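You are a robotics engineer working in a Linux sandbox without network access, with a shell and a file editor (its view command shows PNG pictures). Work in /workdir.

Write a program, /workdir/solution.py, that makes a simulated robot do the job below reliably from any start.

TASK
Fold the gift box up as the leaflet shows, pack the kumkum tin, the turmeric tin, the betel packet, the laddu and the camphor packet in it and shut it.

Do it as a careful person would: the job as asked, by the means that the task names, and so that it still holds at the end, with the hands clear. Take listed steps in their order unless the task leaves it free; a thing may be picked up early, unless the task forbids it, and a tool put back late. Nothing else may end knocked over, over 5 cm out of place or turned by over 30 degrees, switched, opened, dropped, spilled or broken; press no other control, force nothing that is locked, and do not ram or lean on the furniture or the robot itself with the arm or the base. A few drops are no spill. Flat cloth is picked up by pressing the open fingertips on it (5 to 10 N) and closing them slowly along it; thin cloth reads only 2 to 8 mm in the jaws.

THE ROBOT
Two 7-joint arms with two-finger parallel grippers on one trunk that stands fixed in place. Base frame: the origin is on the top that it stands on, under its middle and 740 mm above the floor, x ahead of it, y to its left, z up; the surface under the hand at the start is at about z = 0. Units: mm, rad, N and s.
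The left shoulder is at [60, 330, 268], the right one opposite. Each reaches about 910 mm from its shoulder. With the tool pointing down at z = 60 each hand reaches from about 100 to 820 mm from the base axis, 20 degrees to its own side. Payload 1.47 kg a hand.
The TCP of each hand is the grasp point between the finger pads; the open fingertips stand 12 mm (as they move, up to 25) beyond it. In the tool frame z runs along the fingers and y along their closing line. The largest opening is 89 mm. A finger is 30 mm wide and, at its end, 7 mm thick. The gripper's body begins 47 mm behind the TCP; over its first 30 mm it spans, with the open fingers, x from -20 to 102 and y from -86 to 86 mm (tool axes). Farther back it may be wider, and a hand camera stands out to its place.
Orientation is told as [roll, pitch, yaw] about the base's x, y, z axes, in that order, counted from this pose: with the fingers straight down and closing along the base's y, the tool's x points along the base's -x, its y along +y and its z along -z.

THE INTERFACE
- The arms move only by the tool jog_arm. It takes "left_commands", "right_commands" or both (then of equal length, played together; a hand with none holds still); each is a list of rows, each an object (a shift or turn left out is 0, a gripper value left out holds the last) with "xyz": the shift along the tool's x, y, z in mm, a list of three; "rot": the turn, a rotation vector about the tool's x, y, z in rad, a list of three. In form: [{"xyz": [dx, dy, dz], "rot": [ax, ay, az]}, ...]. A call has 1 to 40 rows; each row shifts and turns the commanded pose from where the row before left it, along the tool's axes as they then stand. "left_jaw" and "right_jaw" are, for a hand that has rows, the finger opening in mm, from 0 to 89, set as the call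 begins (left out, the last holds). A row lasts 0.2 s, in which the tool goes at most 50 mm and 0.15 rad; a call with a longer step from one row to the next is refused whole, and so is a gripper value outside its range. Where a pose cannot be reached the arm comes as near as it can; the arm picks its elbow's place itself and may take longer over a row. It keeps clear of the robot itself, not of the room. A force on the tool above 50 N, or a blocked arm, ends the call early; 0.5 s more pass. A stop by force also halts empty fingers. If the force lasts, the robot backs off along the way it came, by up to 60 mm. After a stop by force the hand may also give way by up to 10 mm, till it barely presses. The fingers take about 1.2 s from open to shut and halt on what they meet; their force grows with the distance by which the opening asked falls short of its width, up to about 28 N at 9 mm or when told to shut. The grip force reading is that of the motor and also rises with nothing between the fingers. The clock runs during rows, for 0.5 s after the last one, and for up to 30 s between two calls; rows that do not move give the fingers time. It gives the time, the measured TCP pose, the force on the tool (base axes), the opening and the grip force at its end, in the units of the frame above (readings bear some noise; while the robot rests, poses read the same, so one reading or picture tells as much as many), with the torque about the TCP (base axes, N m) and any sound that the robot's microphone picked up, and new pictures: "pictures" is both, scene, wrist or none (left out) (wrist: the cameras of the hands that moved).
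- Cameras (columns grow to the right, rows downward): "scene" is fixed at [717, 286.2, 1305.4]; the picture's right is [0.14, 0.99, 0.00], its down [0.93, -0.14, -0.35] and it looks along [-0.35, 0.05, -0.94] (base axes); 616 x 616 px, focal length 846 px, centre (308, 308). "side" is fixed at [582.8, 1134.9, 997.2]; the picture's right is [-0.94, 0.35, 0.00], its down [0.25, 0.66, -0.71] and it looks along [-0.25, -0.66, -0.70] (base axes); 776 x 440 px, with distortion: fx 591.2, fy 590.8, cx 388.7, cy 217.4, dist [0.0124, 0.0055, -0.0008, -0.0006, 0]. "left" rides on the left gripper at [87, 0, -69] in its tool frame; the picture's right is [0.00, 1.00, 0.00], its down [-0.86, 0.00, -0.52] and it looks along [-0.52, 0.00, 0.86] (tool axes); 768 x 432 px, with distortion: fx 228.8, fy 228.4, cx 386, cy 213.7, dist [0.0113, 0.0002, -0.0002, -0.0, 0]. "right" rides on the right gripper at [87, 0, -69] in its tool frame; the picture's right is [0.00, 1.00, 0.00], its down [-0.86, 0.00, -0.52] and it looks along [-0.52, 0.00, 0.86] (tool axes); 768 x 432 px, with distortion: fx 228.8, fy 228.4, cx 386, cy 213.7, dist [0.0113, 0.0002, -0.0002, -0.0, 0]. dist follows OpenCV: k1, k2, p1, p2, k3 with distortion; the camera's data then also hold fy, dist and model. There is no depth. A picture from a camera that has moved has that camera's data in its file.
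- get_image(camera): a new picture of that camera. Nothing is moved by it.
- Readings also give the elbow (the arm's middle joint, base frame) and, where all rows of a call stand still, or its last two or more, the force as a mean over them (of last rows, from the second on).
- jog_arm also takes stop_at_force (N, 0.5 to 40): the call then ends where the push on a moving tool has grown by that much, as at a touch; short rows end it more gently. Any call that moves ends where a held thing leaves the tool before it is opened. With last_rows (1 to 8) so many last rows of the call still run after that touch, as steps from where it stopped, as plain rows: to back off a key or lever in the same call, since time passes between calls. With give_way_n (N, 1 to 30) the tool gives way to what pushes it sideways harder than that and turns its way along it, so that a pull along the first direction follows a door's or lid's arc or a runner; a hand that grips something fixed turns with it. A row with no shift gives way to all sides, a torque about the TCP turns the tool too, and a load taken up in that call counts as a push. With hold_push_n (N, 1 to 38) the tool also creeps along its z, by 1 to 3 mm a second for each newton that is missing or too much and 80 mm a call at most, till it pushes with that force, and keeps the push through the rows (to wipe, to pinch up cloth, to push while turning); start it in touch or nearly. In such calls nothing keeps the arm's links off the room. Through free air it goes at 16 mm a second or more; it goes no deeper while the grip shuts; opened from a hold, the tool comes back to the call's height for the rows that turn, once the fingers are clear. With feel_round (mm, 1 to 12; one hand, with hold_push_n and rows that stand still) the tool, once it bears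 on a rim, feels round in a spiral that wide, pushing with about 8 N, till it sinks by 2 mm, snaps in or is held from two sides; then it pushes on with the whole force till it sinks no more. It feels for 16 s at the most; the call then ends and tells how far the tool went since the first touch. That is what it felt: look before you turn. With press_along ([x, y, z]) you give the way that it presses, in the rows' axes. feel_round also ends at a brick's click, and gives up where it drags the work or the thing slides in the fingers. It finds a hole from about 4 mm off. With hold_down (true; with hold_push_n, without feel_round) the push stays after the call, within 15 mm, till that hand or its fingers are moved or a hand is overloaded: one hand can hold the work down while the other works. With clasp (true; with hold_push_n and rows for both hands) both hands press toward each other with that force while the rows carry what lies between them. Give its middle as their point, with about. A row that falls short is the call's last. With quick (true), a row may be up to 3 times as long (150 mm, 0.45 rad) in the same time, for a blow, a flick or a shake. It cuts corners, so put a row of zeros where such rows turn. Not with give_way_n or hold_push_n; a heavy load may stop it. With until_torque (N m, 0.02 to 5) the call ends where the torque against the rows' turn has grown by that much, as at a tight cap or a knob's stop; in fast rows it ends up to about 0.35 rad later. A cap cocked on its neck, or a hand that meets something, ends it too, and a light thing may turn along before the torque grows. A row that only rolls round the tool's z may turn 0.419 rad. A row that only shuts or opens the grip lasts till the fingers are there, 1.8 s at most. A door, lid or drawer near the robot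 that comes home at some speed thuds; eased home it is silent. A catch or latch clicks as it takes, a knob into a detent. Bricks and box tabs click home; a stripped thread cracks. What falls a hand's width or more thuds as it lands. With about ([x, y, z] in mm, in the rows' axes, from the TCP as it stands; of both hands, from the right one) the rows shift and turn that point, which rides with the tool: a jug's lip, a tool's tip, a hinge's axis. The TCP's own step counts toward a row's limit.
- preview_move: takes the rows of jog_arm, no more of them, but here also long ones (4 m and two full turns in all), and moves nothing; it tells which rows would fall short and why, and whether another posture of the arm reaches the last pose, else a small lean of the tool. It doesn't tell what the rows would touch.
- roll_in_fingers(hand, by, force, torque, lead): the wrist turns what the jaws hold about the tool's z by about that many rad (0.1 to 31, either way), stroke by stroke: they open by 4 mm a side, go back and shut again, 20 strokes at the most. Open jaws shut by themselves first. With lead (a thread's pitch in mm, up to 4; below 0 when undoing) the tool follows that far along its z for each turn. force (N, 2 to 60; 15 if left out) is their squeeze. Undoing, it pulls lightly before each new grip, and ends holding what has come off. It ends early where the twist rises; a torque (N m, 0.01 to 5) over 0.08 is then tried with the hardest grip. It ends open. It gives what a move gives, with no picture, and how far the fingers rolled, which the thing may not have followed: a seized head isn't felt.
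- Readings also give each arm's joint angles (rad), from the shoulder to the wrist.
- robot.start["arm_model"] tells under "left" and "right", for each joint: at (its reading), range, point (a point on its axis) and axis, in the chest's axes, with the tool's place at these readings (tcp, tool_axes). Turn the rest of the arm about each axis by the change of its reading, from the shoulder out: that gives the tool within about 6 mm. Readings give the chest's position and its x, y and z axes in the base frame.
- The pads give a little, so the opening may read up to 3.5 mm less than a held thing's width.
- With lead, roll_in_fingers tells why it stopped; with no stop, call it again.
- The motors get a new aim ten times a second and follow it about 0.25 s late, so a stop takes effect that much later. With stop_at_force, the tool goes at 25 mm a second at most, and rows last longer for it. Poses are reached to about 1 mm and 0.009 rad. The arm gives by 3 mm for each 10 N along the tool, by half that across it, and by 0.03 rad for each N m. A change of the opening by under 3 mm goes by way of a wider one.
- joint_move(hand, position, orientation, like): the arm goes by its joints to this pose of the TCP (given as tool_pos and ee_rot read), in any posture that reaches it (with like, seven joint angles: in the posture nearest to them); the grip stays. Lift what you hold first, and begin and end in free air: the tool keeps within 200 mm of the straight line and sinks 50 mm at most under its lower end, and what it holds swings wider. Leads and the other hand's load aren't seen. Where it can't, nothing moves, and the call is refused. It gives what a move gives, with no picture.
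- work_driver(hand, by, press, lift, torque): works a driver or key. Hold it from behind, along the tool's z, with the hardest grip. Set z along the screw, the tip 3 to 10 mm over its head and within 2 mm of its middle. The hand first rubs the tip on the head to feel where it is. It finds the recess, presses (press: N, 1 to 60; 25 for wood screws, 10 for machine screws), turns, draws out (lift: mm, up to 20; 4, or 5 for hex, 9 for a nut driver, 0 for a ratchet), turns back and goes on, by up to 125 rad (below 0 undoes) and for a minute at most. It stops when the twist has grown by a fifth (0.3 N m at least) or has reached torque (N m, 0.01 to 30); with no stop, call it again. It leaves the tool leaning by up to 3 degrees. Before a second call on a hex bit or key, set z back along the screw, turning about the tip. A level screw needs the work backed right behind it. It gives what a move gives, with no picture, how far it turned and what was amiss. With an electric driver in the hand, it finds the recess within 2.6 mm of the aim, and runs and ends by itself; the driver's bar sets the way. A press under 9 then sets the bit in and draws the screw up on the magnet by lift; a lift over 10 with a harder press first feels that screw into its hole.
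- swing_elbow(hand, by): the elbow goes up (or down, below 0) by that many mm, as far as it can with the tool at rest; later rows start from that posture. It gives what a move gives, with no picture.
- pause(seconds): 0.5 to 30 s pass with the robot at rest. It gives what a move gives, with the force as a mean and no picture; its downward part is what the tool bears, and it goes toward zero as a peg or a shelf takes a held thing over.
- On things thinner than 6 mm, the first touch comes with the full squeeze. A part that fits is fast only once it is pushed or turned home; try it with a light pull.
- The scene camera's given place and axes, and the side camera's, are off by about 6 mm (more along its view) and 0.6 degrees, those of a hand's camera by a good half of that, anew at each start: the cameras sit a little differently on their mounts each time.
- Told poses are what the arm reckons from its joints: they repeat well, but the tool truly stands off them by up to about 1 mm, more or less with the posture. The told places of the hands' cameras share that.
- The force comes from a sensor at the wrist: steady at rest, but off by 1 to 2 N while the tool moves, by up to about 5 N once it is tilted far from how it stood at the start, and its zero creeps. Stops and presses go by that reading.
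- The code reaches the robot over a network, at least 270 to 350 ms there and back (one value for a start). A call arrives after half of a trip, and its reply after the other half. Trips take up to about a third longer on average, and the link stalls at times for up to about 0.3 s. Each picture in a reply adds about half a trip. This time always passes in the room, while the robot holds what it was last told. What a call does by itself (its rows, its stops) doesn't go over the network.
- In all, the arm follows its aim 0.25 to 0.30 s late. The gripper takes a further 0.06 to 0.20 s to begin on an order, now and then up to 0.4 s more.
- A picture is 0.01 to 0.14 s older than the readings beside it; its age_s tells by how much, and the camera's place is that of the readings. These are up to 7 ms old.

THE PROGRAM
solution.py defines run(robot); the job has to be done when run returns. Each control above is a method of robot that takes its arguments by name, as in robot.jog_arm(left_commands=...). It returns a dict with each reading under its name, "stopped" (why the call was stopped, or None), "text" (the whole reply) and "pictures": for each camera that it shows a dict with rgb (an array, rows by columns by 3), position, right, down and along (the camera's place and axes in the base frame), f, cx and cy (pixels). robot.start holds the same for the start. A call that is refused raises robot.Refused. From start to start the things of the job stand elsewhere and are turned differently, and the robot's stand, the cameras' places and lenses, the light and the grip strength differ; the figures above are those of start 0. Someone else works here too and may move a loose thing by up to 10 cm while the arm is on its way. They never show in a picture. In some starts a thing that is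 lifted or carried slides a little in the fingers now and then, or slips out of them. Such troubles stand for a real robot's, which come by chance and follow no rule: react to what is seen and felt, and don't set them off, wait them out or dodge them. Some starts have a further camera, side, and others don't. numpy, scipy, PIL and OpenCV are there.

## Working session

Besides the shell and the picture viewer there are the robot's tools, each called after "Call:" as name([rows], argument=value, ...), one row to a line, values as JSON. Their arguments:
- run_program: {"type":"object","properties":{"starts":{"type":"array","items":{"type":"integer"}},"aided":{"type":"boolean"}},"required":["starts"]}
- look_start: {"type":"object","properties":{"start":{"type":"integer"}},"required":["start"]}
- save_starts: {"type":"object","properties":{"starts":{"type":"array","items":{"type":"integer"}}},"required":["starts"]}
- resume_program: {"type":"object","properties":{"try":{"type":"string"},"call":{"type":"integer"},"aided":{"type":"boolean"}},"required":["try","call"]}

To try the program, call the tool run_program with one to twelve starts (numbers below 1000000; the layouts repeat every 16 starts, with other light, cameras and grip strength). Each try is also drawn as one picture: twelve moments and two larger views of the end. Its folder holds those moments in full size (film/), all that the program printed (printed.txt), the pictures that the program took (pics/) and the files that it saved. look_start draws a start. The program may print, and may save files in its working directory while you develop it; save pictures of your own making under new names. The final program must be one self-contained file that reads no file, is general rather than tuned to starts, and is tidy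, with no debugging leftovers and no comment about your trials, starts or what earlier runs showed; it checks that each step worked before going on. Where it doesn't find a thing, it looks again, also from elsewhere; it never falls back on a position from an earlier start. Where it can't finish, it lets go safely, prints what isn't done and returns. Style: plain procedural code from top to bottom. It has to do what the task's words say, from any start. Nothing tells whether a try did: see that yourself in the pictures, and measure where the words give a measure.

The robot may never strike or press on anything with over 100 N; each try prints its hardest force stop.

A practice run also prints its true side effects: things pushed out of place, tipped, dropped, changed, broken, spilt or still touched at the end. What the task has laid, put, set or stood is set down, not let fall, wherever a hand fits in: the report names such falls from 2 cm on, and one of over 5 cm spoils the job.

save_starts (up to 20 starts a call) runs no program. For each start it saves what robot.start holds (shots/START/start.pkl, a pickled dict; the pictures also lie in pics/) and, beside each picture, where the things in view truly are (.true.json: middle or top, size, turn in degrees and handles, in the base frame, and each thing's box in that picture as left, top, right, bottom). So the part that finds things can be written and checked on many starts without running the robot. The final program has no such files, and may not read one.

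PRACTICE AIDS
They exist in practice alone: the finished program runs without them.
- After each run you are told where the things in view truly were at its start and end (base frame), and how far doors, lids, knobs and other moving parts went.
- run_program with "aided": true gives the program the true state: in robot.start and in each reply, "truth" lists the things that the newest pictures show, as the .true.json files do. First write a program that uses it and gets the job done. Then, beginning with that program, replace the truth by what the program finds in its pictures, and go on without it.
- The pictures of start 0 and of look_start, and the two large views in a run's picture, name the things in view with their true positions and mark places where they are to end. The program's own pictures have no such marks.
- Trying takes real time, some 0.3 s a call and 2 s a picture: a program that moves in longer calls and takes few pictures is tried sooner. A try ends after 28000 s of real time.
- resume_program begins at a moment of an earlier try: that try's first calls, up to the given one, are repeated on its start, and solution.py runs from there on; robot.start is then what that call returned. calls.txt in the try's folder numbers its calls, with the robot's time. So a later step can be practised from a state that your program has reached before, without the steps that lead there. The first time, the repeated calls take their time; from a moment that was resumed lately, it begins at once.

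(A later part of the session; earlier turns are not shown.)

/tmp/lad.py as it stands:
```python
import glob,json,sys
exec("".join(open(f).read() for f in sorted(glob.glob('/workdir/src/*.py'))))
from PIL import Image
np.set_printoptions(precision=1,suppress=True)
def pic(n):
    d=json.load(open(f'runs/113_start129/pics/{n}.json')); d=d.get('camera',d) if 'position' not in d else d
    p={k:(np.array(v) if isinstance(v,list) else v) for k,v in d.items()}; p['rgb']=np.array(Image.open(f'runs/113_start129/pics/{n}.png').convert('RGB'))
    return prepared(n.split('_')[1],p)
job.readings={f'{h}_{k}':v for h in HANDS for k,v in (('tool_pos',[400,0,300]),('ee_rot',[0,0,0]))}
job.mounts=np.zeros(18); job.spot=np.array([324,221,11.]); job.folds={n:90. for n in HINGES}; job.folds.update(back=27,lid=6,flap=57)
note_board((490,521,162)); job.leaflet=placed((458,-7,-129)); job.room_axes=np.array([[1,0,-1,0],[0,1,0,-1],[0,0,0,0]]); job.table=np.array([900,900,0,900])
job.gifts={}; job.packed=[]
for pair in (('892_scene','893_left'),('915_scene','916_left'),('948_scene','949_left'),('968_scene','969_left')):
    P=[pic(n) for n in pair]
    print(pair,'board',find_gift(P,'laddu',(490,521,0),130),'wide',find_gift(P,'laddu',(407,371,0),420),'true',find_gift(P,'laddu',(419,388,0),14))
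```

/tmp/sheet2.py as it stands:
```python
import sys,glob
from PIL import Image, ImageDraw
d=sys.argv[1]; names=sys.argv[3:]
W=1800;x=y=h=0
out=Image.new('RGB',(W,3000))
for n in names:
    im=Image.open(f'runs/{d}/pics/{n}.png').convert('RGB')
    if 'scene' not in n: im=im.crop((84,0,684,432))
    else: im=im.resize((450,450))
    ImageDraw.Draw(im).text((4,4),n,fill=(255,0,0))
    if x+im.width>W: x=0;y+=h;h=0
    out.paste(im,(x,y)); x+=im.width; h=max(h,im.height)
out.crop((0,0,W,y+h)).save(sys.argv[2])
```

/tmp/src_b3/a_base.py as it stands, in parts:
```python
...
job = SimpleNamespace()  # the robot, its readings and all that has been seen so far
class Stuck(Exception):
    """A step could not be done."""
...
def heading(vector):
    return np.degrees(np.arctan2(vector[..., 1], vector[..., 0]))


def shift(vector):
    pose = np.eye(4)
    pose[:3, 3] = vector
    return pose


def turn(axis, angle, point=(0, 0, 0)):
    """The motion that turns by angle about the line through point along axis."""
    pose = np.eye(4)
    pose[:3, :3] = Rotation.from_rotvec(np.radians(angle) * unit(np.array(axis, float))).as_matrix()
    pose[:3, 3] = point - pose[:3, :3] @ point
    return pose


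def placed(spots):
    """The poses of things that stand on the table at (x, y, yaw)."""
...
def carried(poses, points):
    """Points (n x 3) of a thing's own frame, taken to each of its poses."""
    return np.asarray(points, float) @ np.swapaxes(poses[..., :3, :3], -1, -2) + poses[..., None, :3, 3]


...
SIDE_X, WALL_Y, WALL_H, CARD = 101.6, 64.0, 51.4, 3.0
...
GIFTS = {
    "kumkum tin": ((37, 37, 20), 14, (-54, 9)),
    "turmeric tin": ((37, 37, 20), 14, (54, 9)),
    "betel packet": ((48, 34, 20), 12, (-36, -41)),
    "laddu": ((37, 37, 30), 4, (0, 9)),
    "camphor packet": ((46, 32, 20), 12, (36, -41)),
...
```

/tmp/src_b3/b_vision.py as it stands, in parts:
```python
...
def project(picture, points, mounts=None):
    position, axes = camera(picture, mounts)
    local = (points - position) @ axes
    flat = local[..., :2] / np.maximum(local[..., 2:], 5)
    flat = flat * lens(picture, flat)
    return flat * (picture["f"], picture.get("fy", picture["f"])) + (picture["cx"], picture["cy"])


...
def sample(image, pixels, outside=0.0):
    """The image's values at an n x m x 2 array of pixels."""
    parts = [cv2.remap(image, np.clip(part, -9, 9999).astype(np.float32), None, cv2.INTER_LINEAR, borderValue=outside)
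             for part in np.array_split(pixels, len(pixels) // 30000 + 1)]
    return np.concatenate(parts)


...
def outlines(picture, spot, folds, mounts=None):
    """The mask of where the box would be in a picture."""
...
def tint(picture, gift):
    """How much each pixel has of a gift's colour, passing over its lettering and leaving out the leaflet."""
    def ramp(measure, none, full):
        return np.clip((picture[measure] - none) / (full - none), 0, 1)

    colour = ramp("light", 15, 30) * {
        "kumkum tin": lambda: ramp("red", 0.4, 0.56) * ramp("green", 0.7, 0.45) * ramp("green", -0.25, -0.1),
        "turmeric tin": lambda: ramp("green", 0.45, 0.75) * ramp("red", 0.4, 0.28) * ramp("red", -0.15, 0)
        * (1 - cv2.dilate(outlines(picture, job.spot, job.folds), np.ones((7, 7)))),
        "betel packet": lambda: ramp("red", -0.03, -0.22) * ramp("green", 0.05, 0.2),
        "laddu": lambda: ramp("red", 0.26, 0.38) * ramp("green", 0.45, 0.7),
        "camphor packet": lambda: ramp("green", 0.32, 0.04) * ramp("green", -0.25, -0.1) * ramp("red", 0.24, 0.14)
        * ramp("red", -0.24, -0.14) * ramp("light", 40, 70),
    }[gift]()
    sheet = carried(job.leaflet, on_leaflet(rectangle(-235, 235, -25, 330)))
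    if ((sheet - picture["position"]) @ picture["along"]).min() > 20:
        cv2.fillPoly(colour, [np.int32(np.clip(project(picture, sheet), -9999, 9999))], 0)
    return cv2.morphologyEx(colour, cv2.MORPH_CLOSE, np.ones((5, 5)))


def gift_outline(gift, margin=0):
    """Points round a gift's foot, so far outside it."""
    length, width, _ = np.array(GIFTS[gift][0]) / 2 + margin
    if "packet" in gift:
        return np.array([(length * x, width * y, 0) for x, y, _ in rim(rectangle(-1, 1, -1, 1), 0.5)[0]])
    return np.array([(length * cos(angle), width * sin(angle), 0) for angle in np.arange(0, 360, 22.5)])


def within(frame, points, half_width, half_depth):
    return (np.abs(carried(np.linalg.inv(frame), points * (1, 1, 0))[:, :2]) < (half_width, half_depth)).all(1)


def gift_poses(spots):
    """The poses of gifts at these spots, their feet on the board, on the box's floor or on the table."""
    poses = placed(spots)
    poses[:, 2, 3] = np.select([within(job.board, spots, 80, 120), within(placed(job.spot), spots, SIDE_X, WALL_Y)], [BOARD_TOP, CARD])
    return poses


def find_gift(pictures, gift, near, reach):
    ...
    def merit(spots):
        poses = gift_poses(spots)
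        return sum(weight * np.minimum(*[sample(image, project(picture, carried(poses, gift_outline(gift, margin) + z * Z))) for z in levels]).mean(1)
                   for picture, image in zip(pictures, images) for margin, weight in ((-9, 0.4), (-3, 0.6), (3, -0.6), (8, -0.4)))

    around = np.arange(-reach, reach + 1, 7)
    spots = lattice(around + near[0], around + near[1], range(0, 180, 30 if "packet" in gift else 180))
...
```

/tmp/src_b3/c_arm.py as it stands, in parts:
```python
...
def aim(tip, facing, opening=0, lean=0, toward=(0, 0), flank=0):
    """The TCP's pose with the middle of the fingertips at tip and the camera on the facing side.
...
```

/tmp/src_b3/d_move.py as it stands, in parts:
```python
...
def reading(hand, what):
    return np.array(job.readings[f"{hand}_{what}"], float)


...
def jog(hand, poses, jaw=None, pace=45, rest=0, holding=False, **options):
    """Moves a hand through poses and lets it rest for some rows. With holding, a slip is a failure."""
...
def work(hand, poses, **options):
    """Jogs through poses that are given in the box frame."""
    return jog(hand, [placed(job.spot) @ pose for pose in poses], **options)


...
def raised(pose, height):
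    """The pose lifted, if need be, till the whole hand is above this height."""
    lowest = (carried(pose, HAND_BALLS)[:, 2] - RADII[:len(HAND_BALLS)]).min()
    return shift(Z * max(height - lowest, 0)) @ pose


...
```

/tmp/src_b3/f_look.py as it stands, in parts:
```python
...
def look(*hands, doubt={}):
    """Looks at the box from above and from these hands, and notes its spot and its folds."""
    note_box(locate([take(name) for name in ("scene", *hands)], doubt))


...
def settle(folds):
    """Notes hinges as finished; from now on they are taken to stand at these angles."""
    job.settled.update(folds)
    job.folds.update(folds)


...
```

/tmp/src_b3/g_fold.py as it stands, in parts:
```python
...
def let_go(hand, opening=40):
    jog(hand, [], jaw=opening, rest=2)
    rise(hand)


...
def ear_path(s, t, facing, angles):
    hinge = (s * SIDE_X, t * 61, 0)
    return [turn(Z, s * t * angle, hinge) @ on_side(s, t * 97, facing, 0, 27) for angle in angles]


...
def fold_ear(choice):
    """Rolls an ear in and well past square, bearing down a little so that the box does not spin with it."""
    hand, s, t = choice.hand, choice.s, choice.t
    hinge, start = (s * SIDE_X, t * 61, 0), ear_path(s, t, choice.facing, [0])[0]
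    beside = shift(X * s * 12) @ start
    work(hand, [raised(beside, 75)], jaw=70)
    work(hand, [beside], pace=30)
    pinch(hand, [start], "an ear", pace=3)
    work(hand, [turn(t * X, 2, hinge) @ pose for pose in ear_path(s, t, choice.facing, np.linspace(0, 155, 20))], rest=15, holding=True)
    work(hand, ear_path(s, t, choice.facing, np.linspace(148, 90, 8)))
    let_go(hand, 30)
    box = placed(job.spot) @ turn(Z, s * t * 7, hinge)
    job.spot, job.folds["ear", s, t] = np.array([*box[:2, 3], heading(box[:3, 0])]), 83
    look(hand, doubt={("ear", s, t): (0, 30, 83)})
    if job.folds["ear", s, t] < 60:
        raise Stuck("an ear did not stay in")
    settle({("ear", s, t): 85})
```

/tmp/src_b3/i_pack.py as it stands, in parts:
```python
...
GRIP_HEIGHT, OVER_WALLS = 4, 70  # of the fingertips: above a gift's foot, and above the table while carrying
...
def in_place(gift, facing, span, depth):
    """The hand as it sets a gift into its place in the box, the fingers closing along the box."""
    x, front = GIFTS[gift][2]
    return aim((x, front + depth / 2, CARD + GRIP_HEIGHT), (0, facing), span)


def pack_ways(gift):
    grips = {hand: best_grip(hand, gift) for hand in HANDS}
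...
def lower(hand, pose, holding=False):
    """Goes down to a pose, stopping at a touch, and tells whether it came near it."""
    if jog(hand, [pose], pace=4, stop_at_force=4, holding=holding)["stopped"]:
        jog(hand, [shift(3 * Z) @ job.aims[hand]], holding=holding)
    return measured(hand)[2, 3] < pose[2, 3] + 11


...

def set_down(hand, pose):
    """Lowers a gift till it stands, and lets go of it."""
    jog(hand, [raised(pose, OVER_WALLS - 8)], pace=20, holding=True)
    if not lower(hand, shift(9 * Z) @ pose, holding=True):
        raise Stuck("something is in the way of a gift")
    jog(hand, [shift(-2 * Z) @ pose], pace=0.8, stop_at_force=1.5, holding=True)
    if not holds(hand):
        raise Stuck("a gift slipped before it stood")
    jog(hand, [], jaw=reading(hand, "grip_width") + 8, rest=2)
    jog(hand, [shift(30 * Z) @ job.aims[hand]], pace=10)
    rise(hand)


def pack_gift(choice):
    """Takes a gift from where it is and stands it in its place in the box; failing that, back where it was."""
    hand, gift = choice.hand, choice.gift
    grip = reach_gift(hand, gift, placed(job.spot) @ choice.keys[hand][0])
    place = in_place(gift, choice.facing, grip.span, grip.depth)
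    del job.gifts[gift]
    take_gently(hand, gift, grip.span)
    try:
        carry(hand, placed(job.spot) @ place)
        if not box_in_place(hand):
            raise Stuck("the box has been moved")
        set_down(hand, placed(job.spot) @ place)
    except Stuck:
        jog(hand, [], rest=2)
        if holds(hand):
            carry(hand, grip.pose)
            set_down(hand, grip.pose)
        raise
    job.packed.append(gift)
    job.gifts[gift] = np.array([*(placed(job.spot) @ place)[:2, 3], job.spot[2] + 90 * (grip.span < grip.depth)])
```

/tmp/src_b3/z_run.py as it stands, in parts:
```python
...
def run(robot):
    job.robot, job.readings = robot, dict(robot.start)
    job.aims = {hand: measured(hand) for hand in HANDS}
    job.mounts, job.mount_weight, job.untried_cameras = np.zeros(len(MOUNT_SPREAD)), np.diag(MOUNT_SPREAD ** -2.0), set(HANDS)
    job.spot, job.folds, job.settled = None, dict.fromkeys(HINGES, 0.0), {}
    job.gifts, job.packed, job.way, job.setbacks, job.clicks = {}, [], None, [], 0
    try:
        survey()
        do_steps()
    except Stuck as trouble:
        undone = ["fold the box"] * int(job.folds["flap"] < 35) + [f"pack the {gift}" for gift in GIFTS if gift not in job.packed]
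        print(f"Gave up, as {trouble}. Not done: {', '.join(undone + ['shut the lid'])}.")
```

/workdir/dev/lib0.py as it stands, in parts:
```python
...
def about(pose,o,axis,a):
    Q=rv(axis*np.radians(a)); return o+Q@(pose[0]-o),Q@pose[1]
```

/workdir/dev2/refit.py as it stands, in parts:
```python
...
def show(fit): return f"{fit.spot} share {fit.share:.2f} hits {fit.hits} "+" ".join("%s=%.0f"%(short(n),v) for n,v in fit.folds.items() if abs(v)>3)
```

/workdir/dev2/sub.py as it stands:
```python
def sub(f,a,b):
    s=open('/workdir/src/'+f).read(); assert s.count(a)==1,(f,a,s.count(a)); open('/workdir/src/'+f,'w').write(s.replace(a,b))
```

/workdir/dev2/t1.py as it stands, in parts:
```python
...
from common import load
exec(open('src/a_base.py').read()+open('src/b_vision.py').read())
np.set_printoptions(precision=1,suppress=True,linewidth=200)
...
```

View /tmp/v1.png

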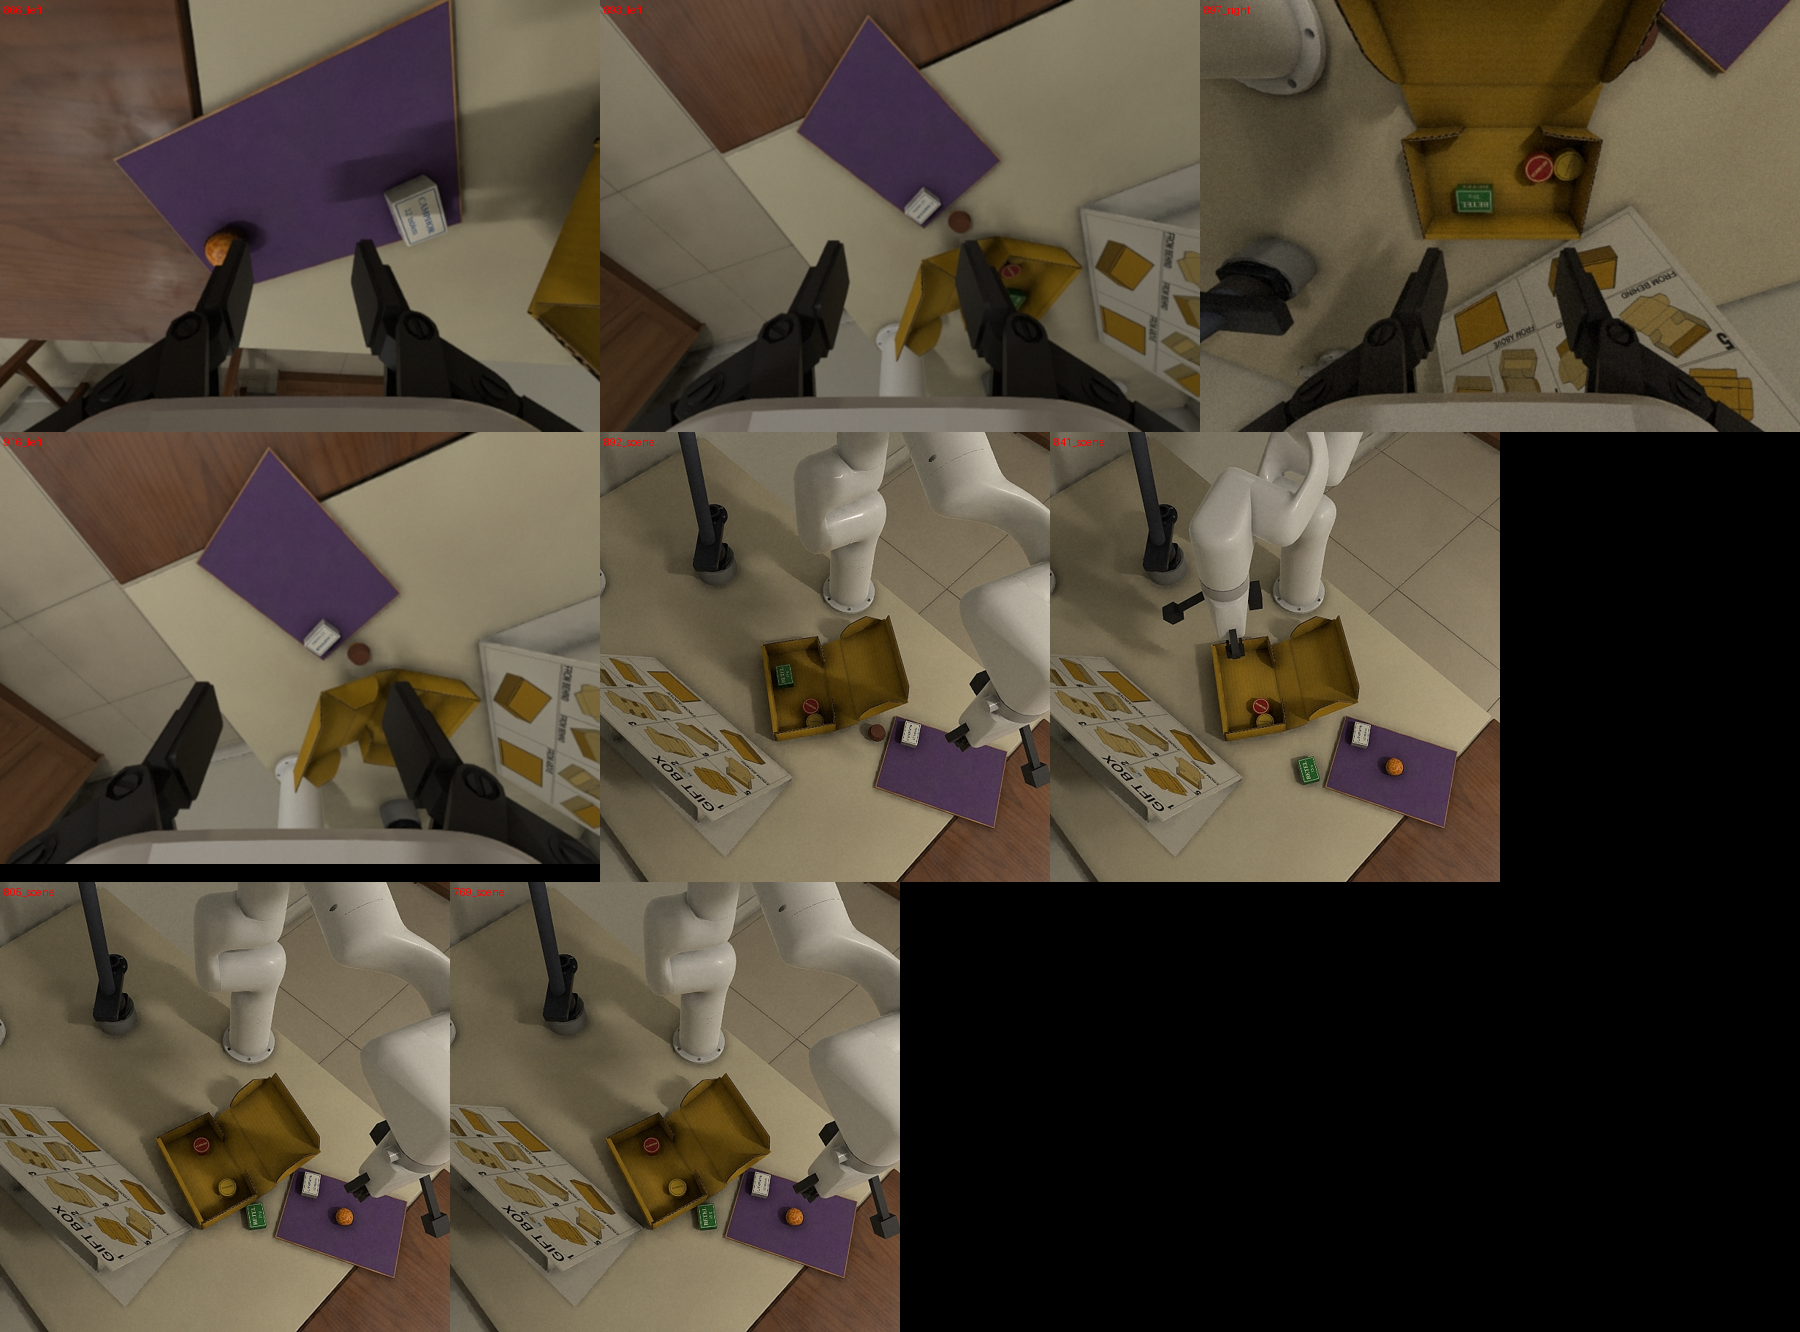

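View /workdir/runs/113_start142/film.png

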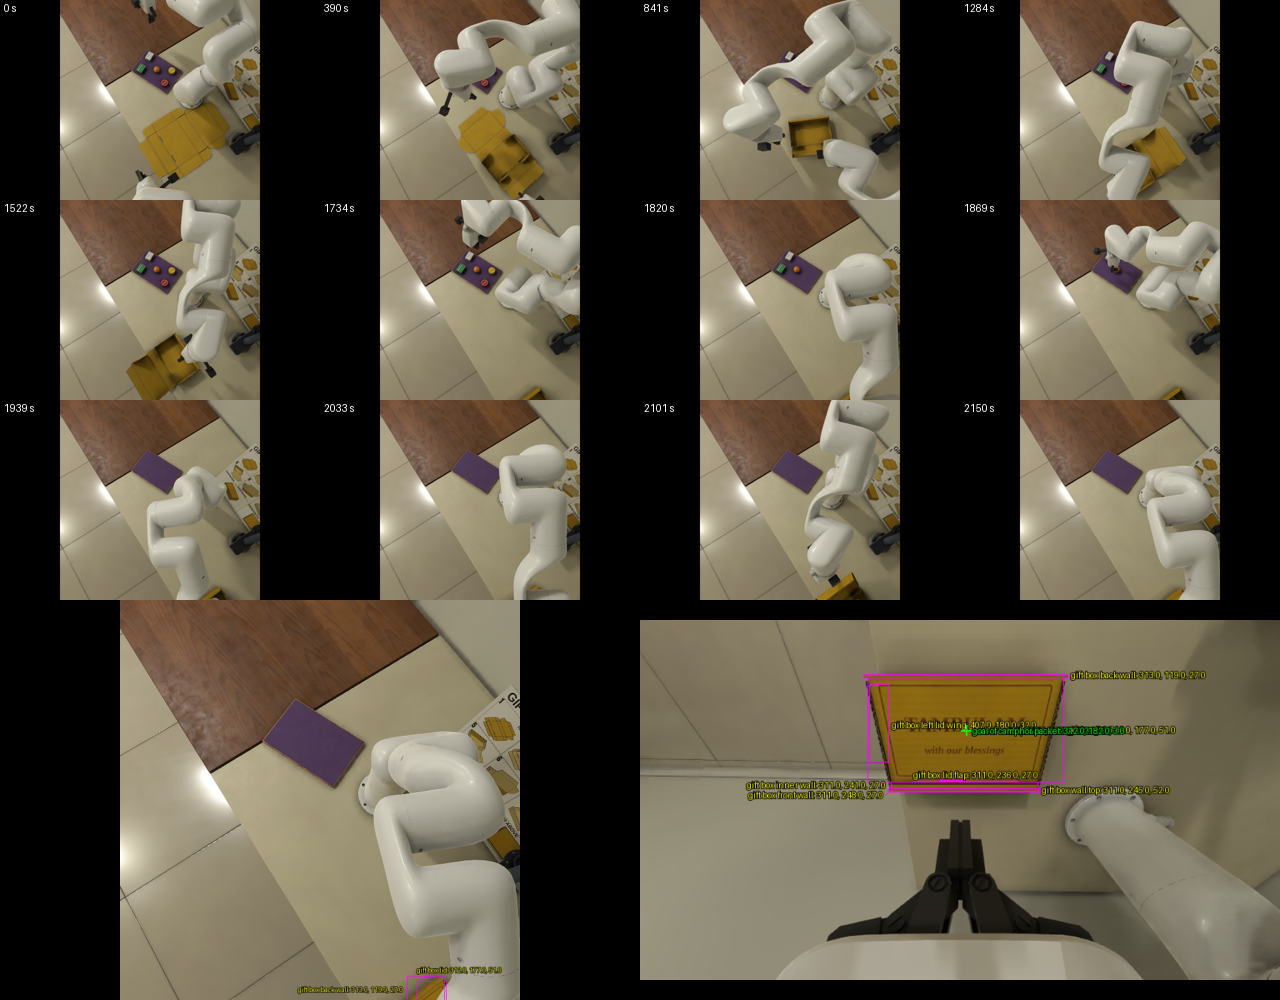

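```bash
cd /workdir; python3 - <<'E'
exec(open('dev2/sub.py').read())
sub('g_fold.py','''    work(hand, ear_path(s, t, choice.facing, np.linspace(148, 90, 8)))
    let_go(hand, 30)
    box = placed(job.spot) @ turn(Z, s * t * 7, hinge)
    job.spot, job.folds["ear", s, t] = np.array([*box[:2, 3], heading(box[:3, 0])]), 83
    look(hand, doubt={("ear", s, t): (0, 30, 83)})
    if job.folds["ear", s, t] < 60:
        raise Stuck("an ear did not stay in")
    settle({("ear", s, t): 85})
''','''    if reading(hand, "grip_width") < 0.5:
        raise Stuck("an ear slid out of the fingers")
    box = placed(job.spot) @ turn(Z, s * t * 7, hinge)
    settle({("ear", s, t): 85})
    work(hand, ear_path(s, t, choice.facing, np.linspace(148, 90, 8)))
    let_go(hand, 30)
    job.spot = np.array([*box[:2, 3], heading(box[:3, 0])])
    look(hand)
''')
sub('b_vision.py','''    colour = ramp("light", 15, 30) * {''','''    def off_card():
        return 1 - cv2.dilate(outlines(picture, job.spot, job.folds), np.ones((7, 7)))

    def brown_cup():
        """The underside of a laddu that has fallen over; it is too like the kumkum tin while that is about."""
        return ramp("red", 0.3, 0.42) * ramp("green", 0.05, 0.2) * off_card() * ("kumkum tin" in job.packed)

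    colour = ramp("light", 15, 30) * {''')
sub('b_vision.py',''' * ramp("red", -0.15, 0)
        * (1 - cv2.dilate(outlines(picture, job.spot, job.folds), np.ones((7, 7)))),''',''' * ramp("red", -0.15, 0) * off_card(),''')
sub('b_vision.py','''"laddu": lambda: ramp("red", 0.26, 0.38) * ramp("green", 0.45, 0.7),''','''"laddu": lambda: np.maximum(ramp("red", 0.26, 0.38) * ramp("green", 0.45, 0.7), brown_cup() * job.laddu_fell),''')
E
python3 - <<'E'
from PIL import Image; import numpy as np
for n,(x,y) in (('893_left',(360+84,222)),('916_left',(359+84,222)),('892_scene',(int(276*616/450),int(301*616/450)))):
    a=np.array(Image.open(f'/workdir/runs/113_start129/pics/{n}.png').convert('RGB')).astype(float)[y-3:y+4,x-3:x+4].mean((0,1))+6
    print(n,a,np.log(a[0]/a[1]),np.log(a[1]/a[2]))
E
awk '$2>760 && $2<1400' runs/113_start142/calls.txt | awk '{printf "%s:%d%s ", $1,$2,substr($4,1,3)}' | cut -c1-1500; grep -n -i -v "jog_arm$\|get_image$\|joint_move$" runs/113_start142/calls.txt | head; ls runs/113_start142/pics/*.png | sed 's/.*\///;s/.png//' | awk -F_ '$1>=370 && $1<800' | sort -n | tr '\n' ' '
```

```text
893_left [67.91836735 42.10204082 29.65306122] 0.47821028886984734 0.35053084950096886
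916_left [76.63265306 47.95918367 33.91836735] 0.46867295706003037 0.346393631722811
892_scene [78.26530612 48.91836735 34.10204082] 0.46995147936697224 0.3607957058389905
373:760jog 374:763joi 375:764jog 376:771jog 377:773jog 378:774jog 379:777joi 380:778jog 381:780jog 382:781jog 383:783jog 384:784jog 385:786jog 386:788jog 387:789get 388:789get 389:789get 390:794joi 391:798joi 392:798get 393:799get 394:801jog 395:802jog 396:804jog 397:806jog 398:811joi 399:813jog 400:817jog 401:818jog 402:821jog 403:823jog 404:826jog 405:827jog 406:830joi 407:832jog 408:838jog 409:840jog 410:841jog 411:844joi 412:846jog 413:847jog 414:848jog 415:850jog 416:851jog 417:853jog 418:855jog 419:856get 420:856get 421:856get 422:882joi 423:884joi 424:887joi 425:887get 426:888get 427:890jog 428:891jog 429:893jog 430:901jog 431:903jog 432:905jog 433:905get 434:905get 435:908joi 436:912joi 437:913get 438:913get 439:915jog 440:917jog 441:919jog 442:920jog 443:924joi 444:925jog 445:930jog 446:931jog 447:934jog 448:936jog 449:938jog 450:940jog 451:943joi 452:944jog 453:951jog 454:953jog 455:954jog 456:957joi 457:959jog 458:960jog 459:962jog 460:964jog 461:965jog 462:967jog 463:969jog 464:971jog 465:973jog 466:974get 467:974get 468:975get 469:1002joi 470:1005joi 471:1006get 472:1006get 473:1008jog 474:1009jog 475:1011jog 476:1017jog 477:1019jog 478:1021jog 479:1021get 480:1021get 481:1025joi 482:1025get 483:1026get 484:1028jog 485:1029jog 486:1032jog 487:1033jog 488:1038joi 489:1040jog 490:1044jog 491:1045jog 492:1048jog 493:1050jog 494:1052jog 495:1054jog 496:1057joi 497:1058jog 498:1065jog 499:1067jog 500:1068jog 501:1071joi 502:1073jog 503:1074jog 504:1075jog 505:1077jog 
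370_scene 371_left 372_right 376_scene 377_right 391_scene 392_right 394_scene 395_right 422_scene 423_left 424_right 427_scene 428_right 455_scene 456_left 457_right 461_scene 462_right 469_scene 470_right 473_scene 474_left 503_scene 504_left 505_right 508_scene 509_right 516_scene 517_right 519_scene 520_right 549_scene 550_left 551_right 554_scene 555_right 569_scene 570_right 573_scene 574_right 603_scene 604_left 605_right 608_scene 609_right 623_scene 624_right 627_scene 628_left 656_scene 657_left 658_right 661_scene 662_right 676_scene 677_right 681_scene 682_left 718_scene 719_left 720_right 725_scene 726_right 741_scene 742_right 744_scene 745_right 781_scene 782_right 783_left 788_scene 789_right 
```

```bash
cd /workdir; python3 - <<'E'
exec(open('dev2/sub.py').read())
sub('b_vision.py','''    def brown_cup():
        """The underside of a laddu that has fallen over; it is too like the kumkum tin while that is about."""
        return ramp("red", 0.3, 0.42) * ramp("green", 0.05, 0.2) * off_card() * ("kumkum tin" in job.packed)
''','''    def brown_cup():
        """The underside that a fallen laddu may show."""
        return ramp("red", 0.3, 0.42) * ramp("green", 0.2, 0.3) * off_card() * (gift in job.fallen)
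''')
sub('b_vision.py','brown_cup() * job.laddu_fell','brown_cup()')
sub('b_vision.py','''        poses = gift_poses(spots)
        return sum(weight * np.minimum(*[sample(image, project(picture, carried(poses, gift_outline(gift, margin) + z * Z))) for z in levels]).mean(1)
                   for picture, image in zip(pictures, images) for margin, weight in ((-9, 0.4), (-3, 0.6), (3, -0.6), (8, -0.4)))
''','''        poses = gift_poses(spots)
        score = sum(weight * np.minimum(*[sample(image, project(picture, carried(poses, gift_outline(gift, margin) + z * Z))) for z in levels]).mean(1)
                    for picture, image in zip(pictures, images) for margin, weight in ((-9, 0.4), (-3, 0.6), (3, -0.6), (8, -0.4)))
        return score - 0.3 * within(placed(job.spot), spots, SIDE_X + 8, 2 * WALL_Y)  # shadows on the card can pass for a gift
''')
sub('i_pack.py','''            set_down(hand, grip.pose)
        raise
''','''            set_down(hand, grip.pose)
        else:
            job.fallen.add(gift)
        raise
''')
sub('z_run.py','''job.gifts, job.packed, job.way, job.setbacks, job.clicks = {}, [], None, [], 0''','''job.gifts, job.packed, job.fallen = {}, [], set()
    job.way, job.setbacks, job.clicks = None, [], 0''')
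sub('i_pack.py','''    """The hand as it sets a gift into its place in the box, the fingers closing along the box."""
    x, front = GIFTS[gift][2]
    return aim((x, front + depth / 2, CARD + GRIP_HEIGHT), (0, facing), span)''','''    """The hand as it sets a gift into its place in the box, the fingers closing along the box.

    A packet that is held crosswise goes nearer to the front, to keep clear of the tins.
    """
    x, front = GIFTS[gift][2]
    return aim((x, front + depth / 2 - 5 * (span < depth), CARD + GRIP_HEIGHT), (0, facing), span)''')
sub('i_pack.py','''def set_down(hand, pose):
    """Lowers a gift till it stands, and lets go of it."""
    jog(hand, [raised(pose, OVER_WALLS - 8)], pace=20, holding=True)
    if not lower(hand, shift(9 * Z) @ pose, holding=True):
        raise Stuck("something is in the way of a gift")
''','''def set_down(hand, *poses):
    """Lowers a gift till it stands, at the first of the poses where nothing is in its way, and lets go of it."""
    for pose in poses:
        jog(hand, [raised(job.aims[hand], OVER_WALLS - 8), raised(pose, OVER_WALLS - 8)], pace=20, holding=True)
        if lower(hand, shift(9 * Z) @ pose, holding=True):
            break
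    else:
        raise Stuck("something is in the way of a gift")
''')
sub('i_pack.py','''        set_down(hand, placed(job.spot) @ place)
''','''        set_down(hand, *(placed(job.spot) @ shift((x, y, 0)) @ place for x, y in ((0, 0), (-place[0, 3] / 4, -3), (-8, 0), (8, 0))))
''')
E
sed -i "s/job.gifts={}; job.packed=\[\]/job.gifts={}; job.packed=[]; job.fallen={'laddu'}/" /tmp/lad.py; python3 /tmp/lad.py; python3 /tmp/sheet2.py 113_start142 /tmp/v1.png 395_right 423_left 424_right 428_right 456_left 457_right 462_right 474_left 504_left 505_right 509_right 520_right 550_left 551_right 555_right
```

```text
('892_scene', '893_left') board (array([412.7, 384.4,   0. ]), np.float64(1.0965694189071655)) wide (array([409.5, 380.5,   5. ]), np.float64(1.2010868787765503)) true (array([409.5, 380.2,   5. ]), np.float64(1.20146906375885))
('915_scene', '916_left') board (array([414.4, 384.4,   5. ]), np.float64(1.1061252355575562)) wide (array([409.5, 380.5, -18. ]), np.float64(1.2187076807022095)) true (array([409.5, 380.2,   5. ]), np.float64(1.21743905544281))
('948_scene', '949_left') board (array([413.5, 384.4,  -9. ]), np.float64(1.10611093044281)) wide (array([409., 380.,   0.]), np.float64(1.1954377889633179)) true (array([409.5, 380.2,   5. ]), np.float64(1.190729022026062))
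('968_scene', '969_left') board (array([413.5, 384.4, -11. ]), np.float64(1.0944486856460571)) wide (array([409. , 380.5,   2. ]), np.float64(1.2032500505447388)) true (array([408.7, 380.2,   0. ]), np.float64(1.1978240013122559))
```

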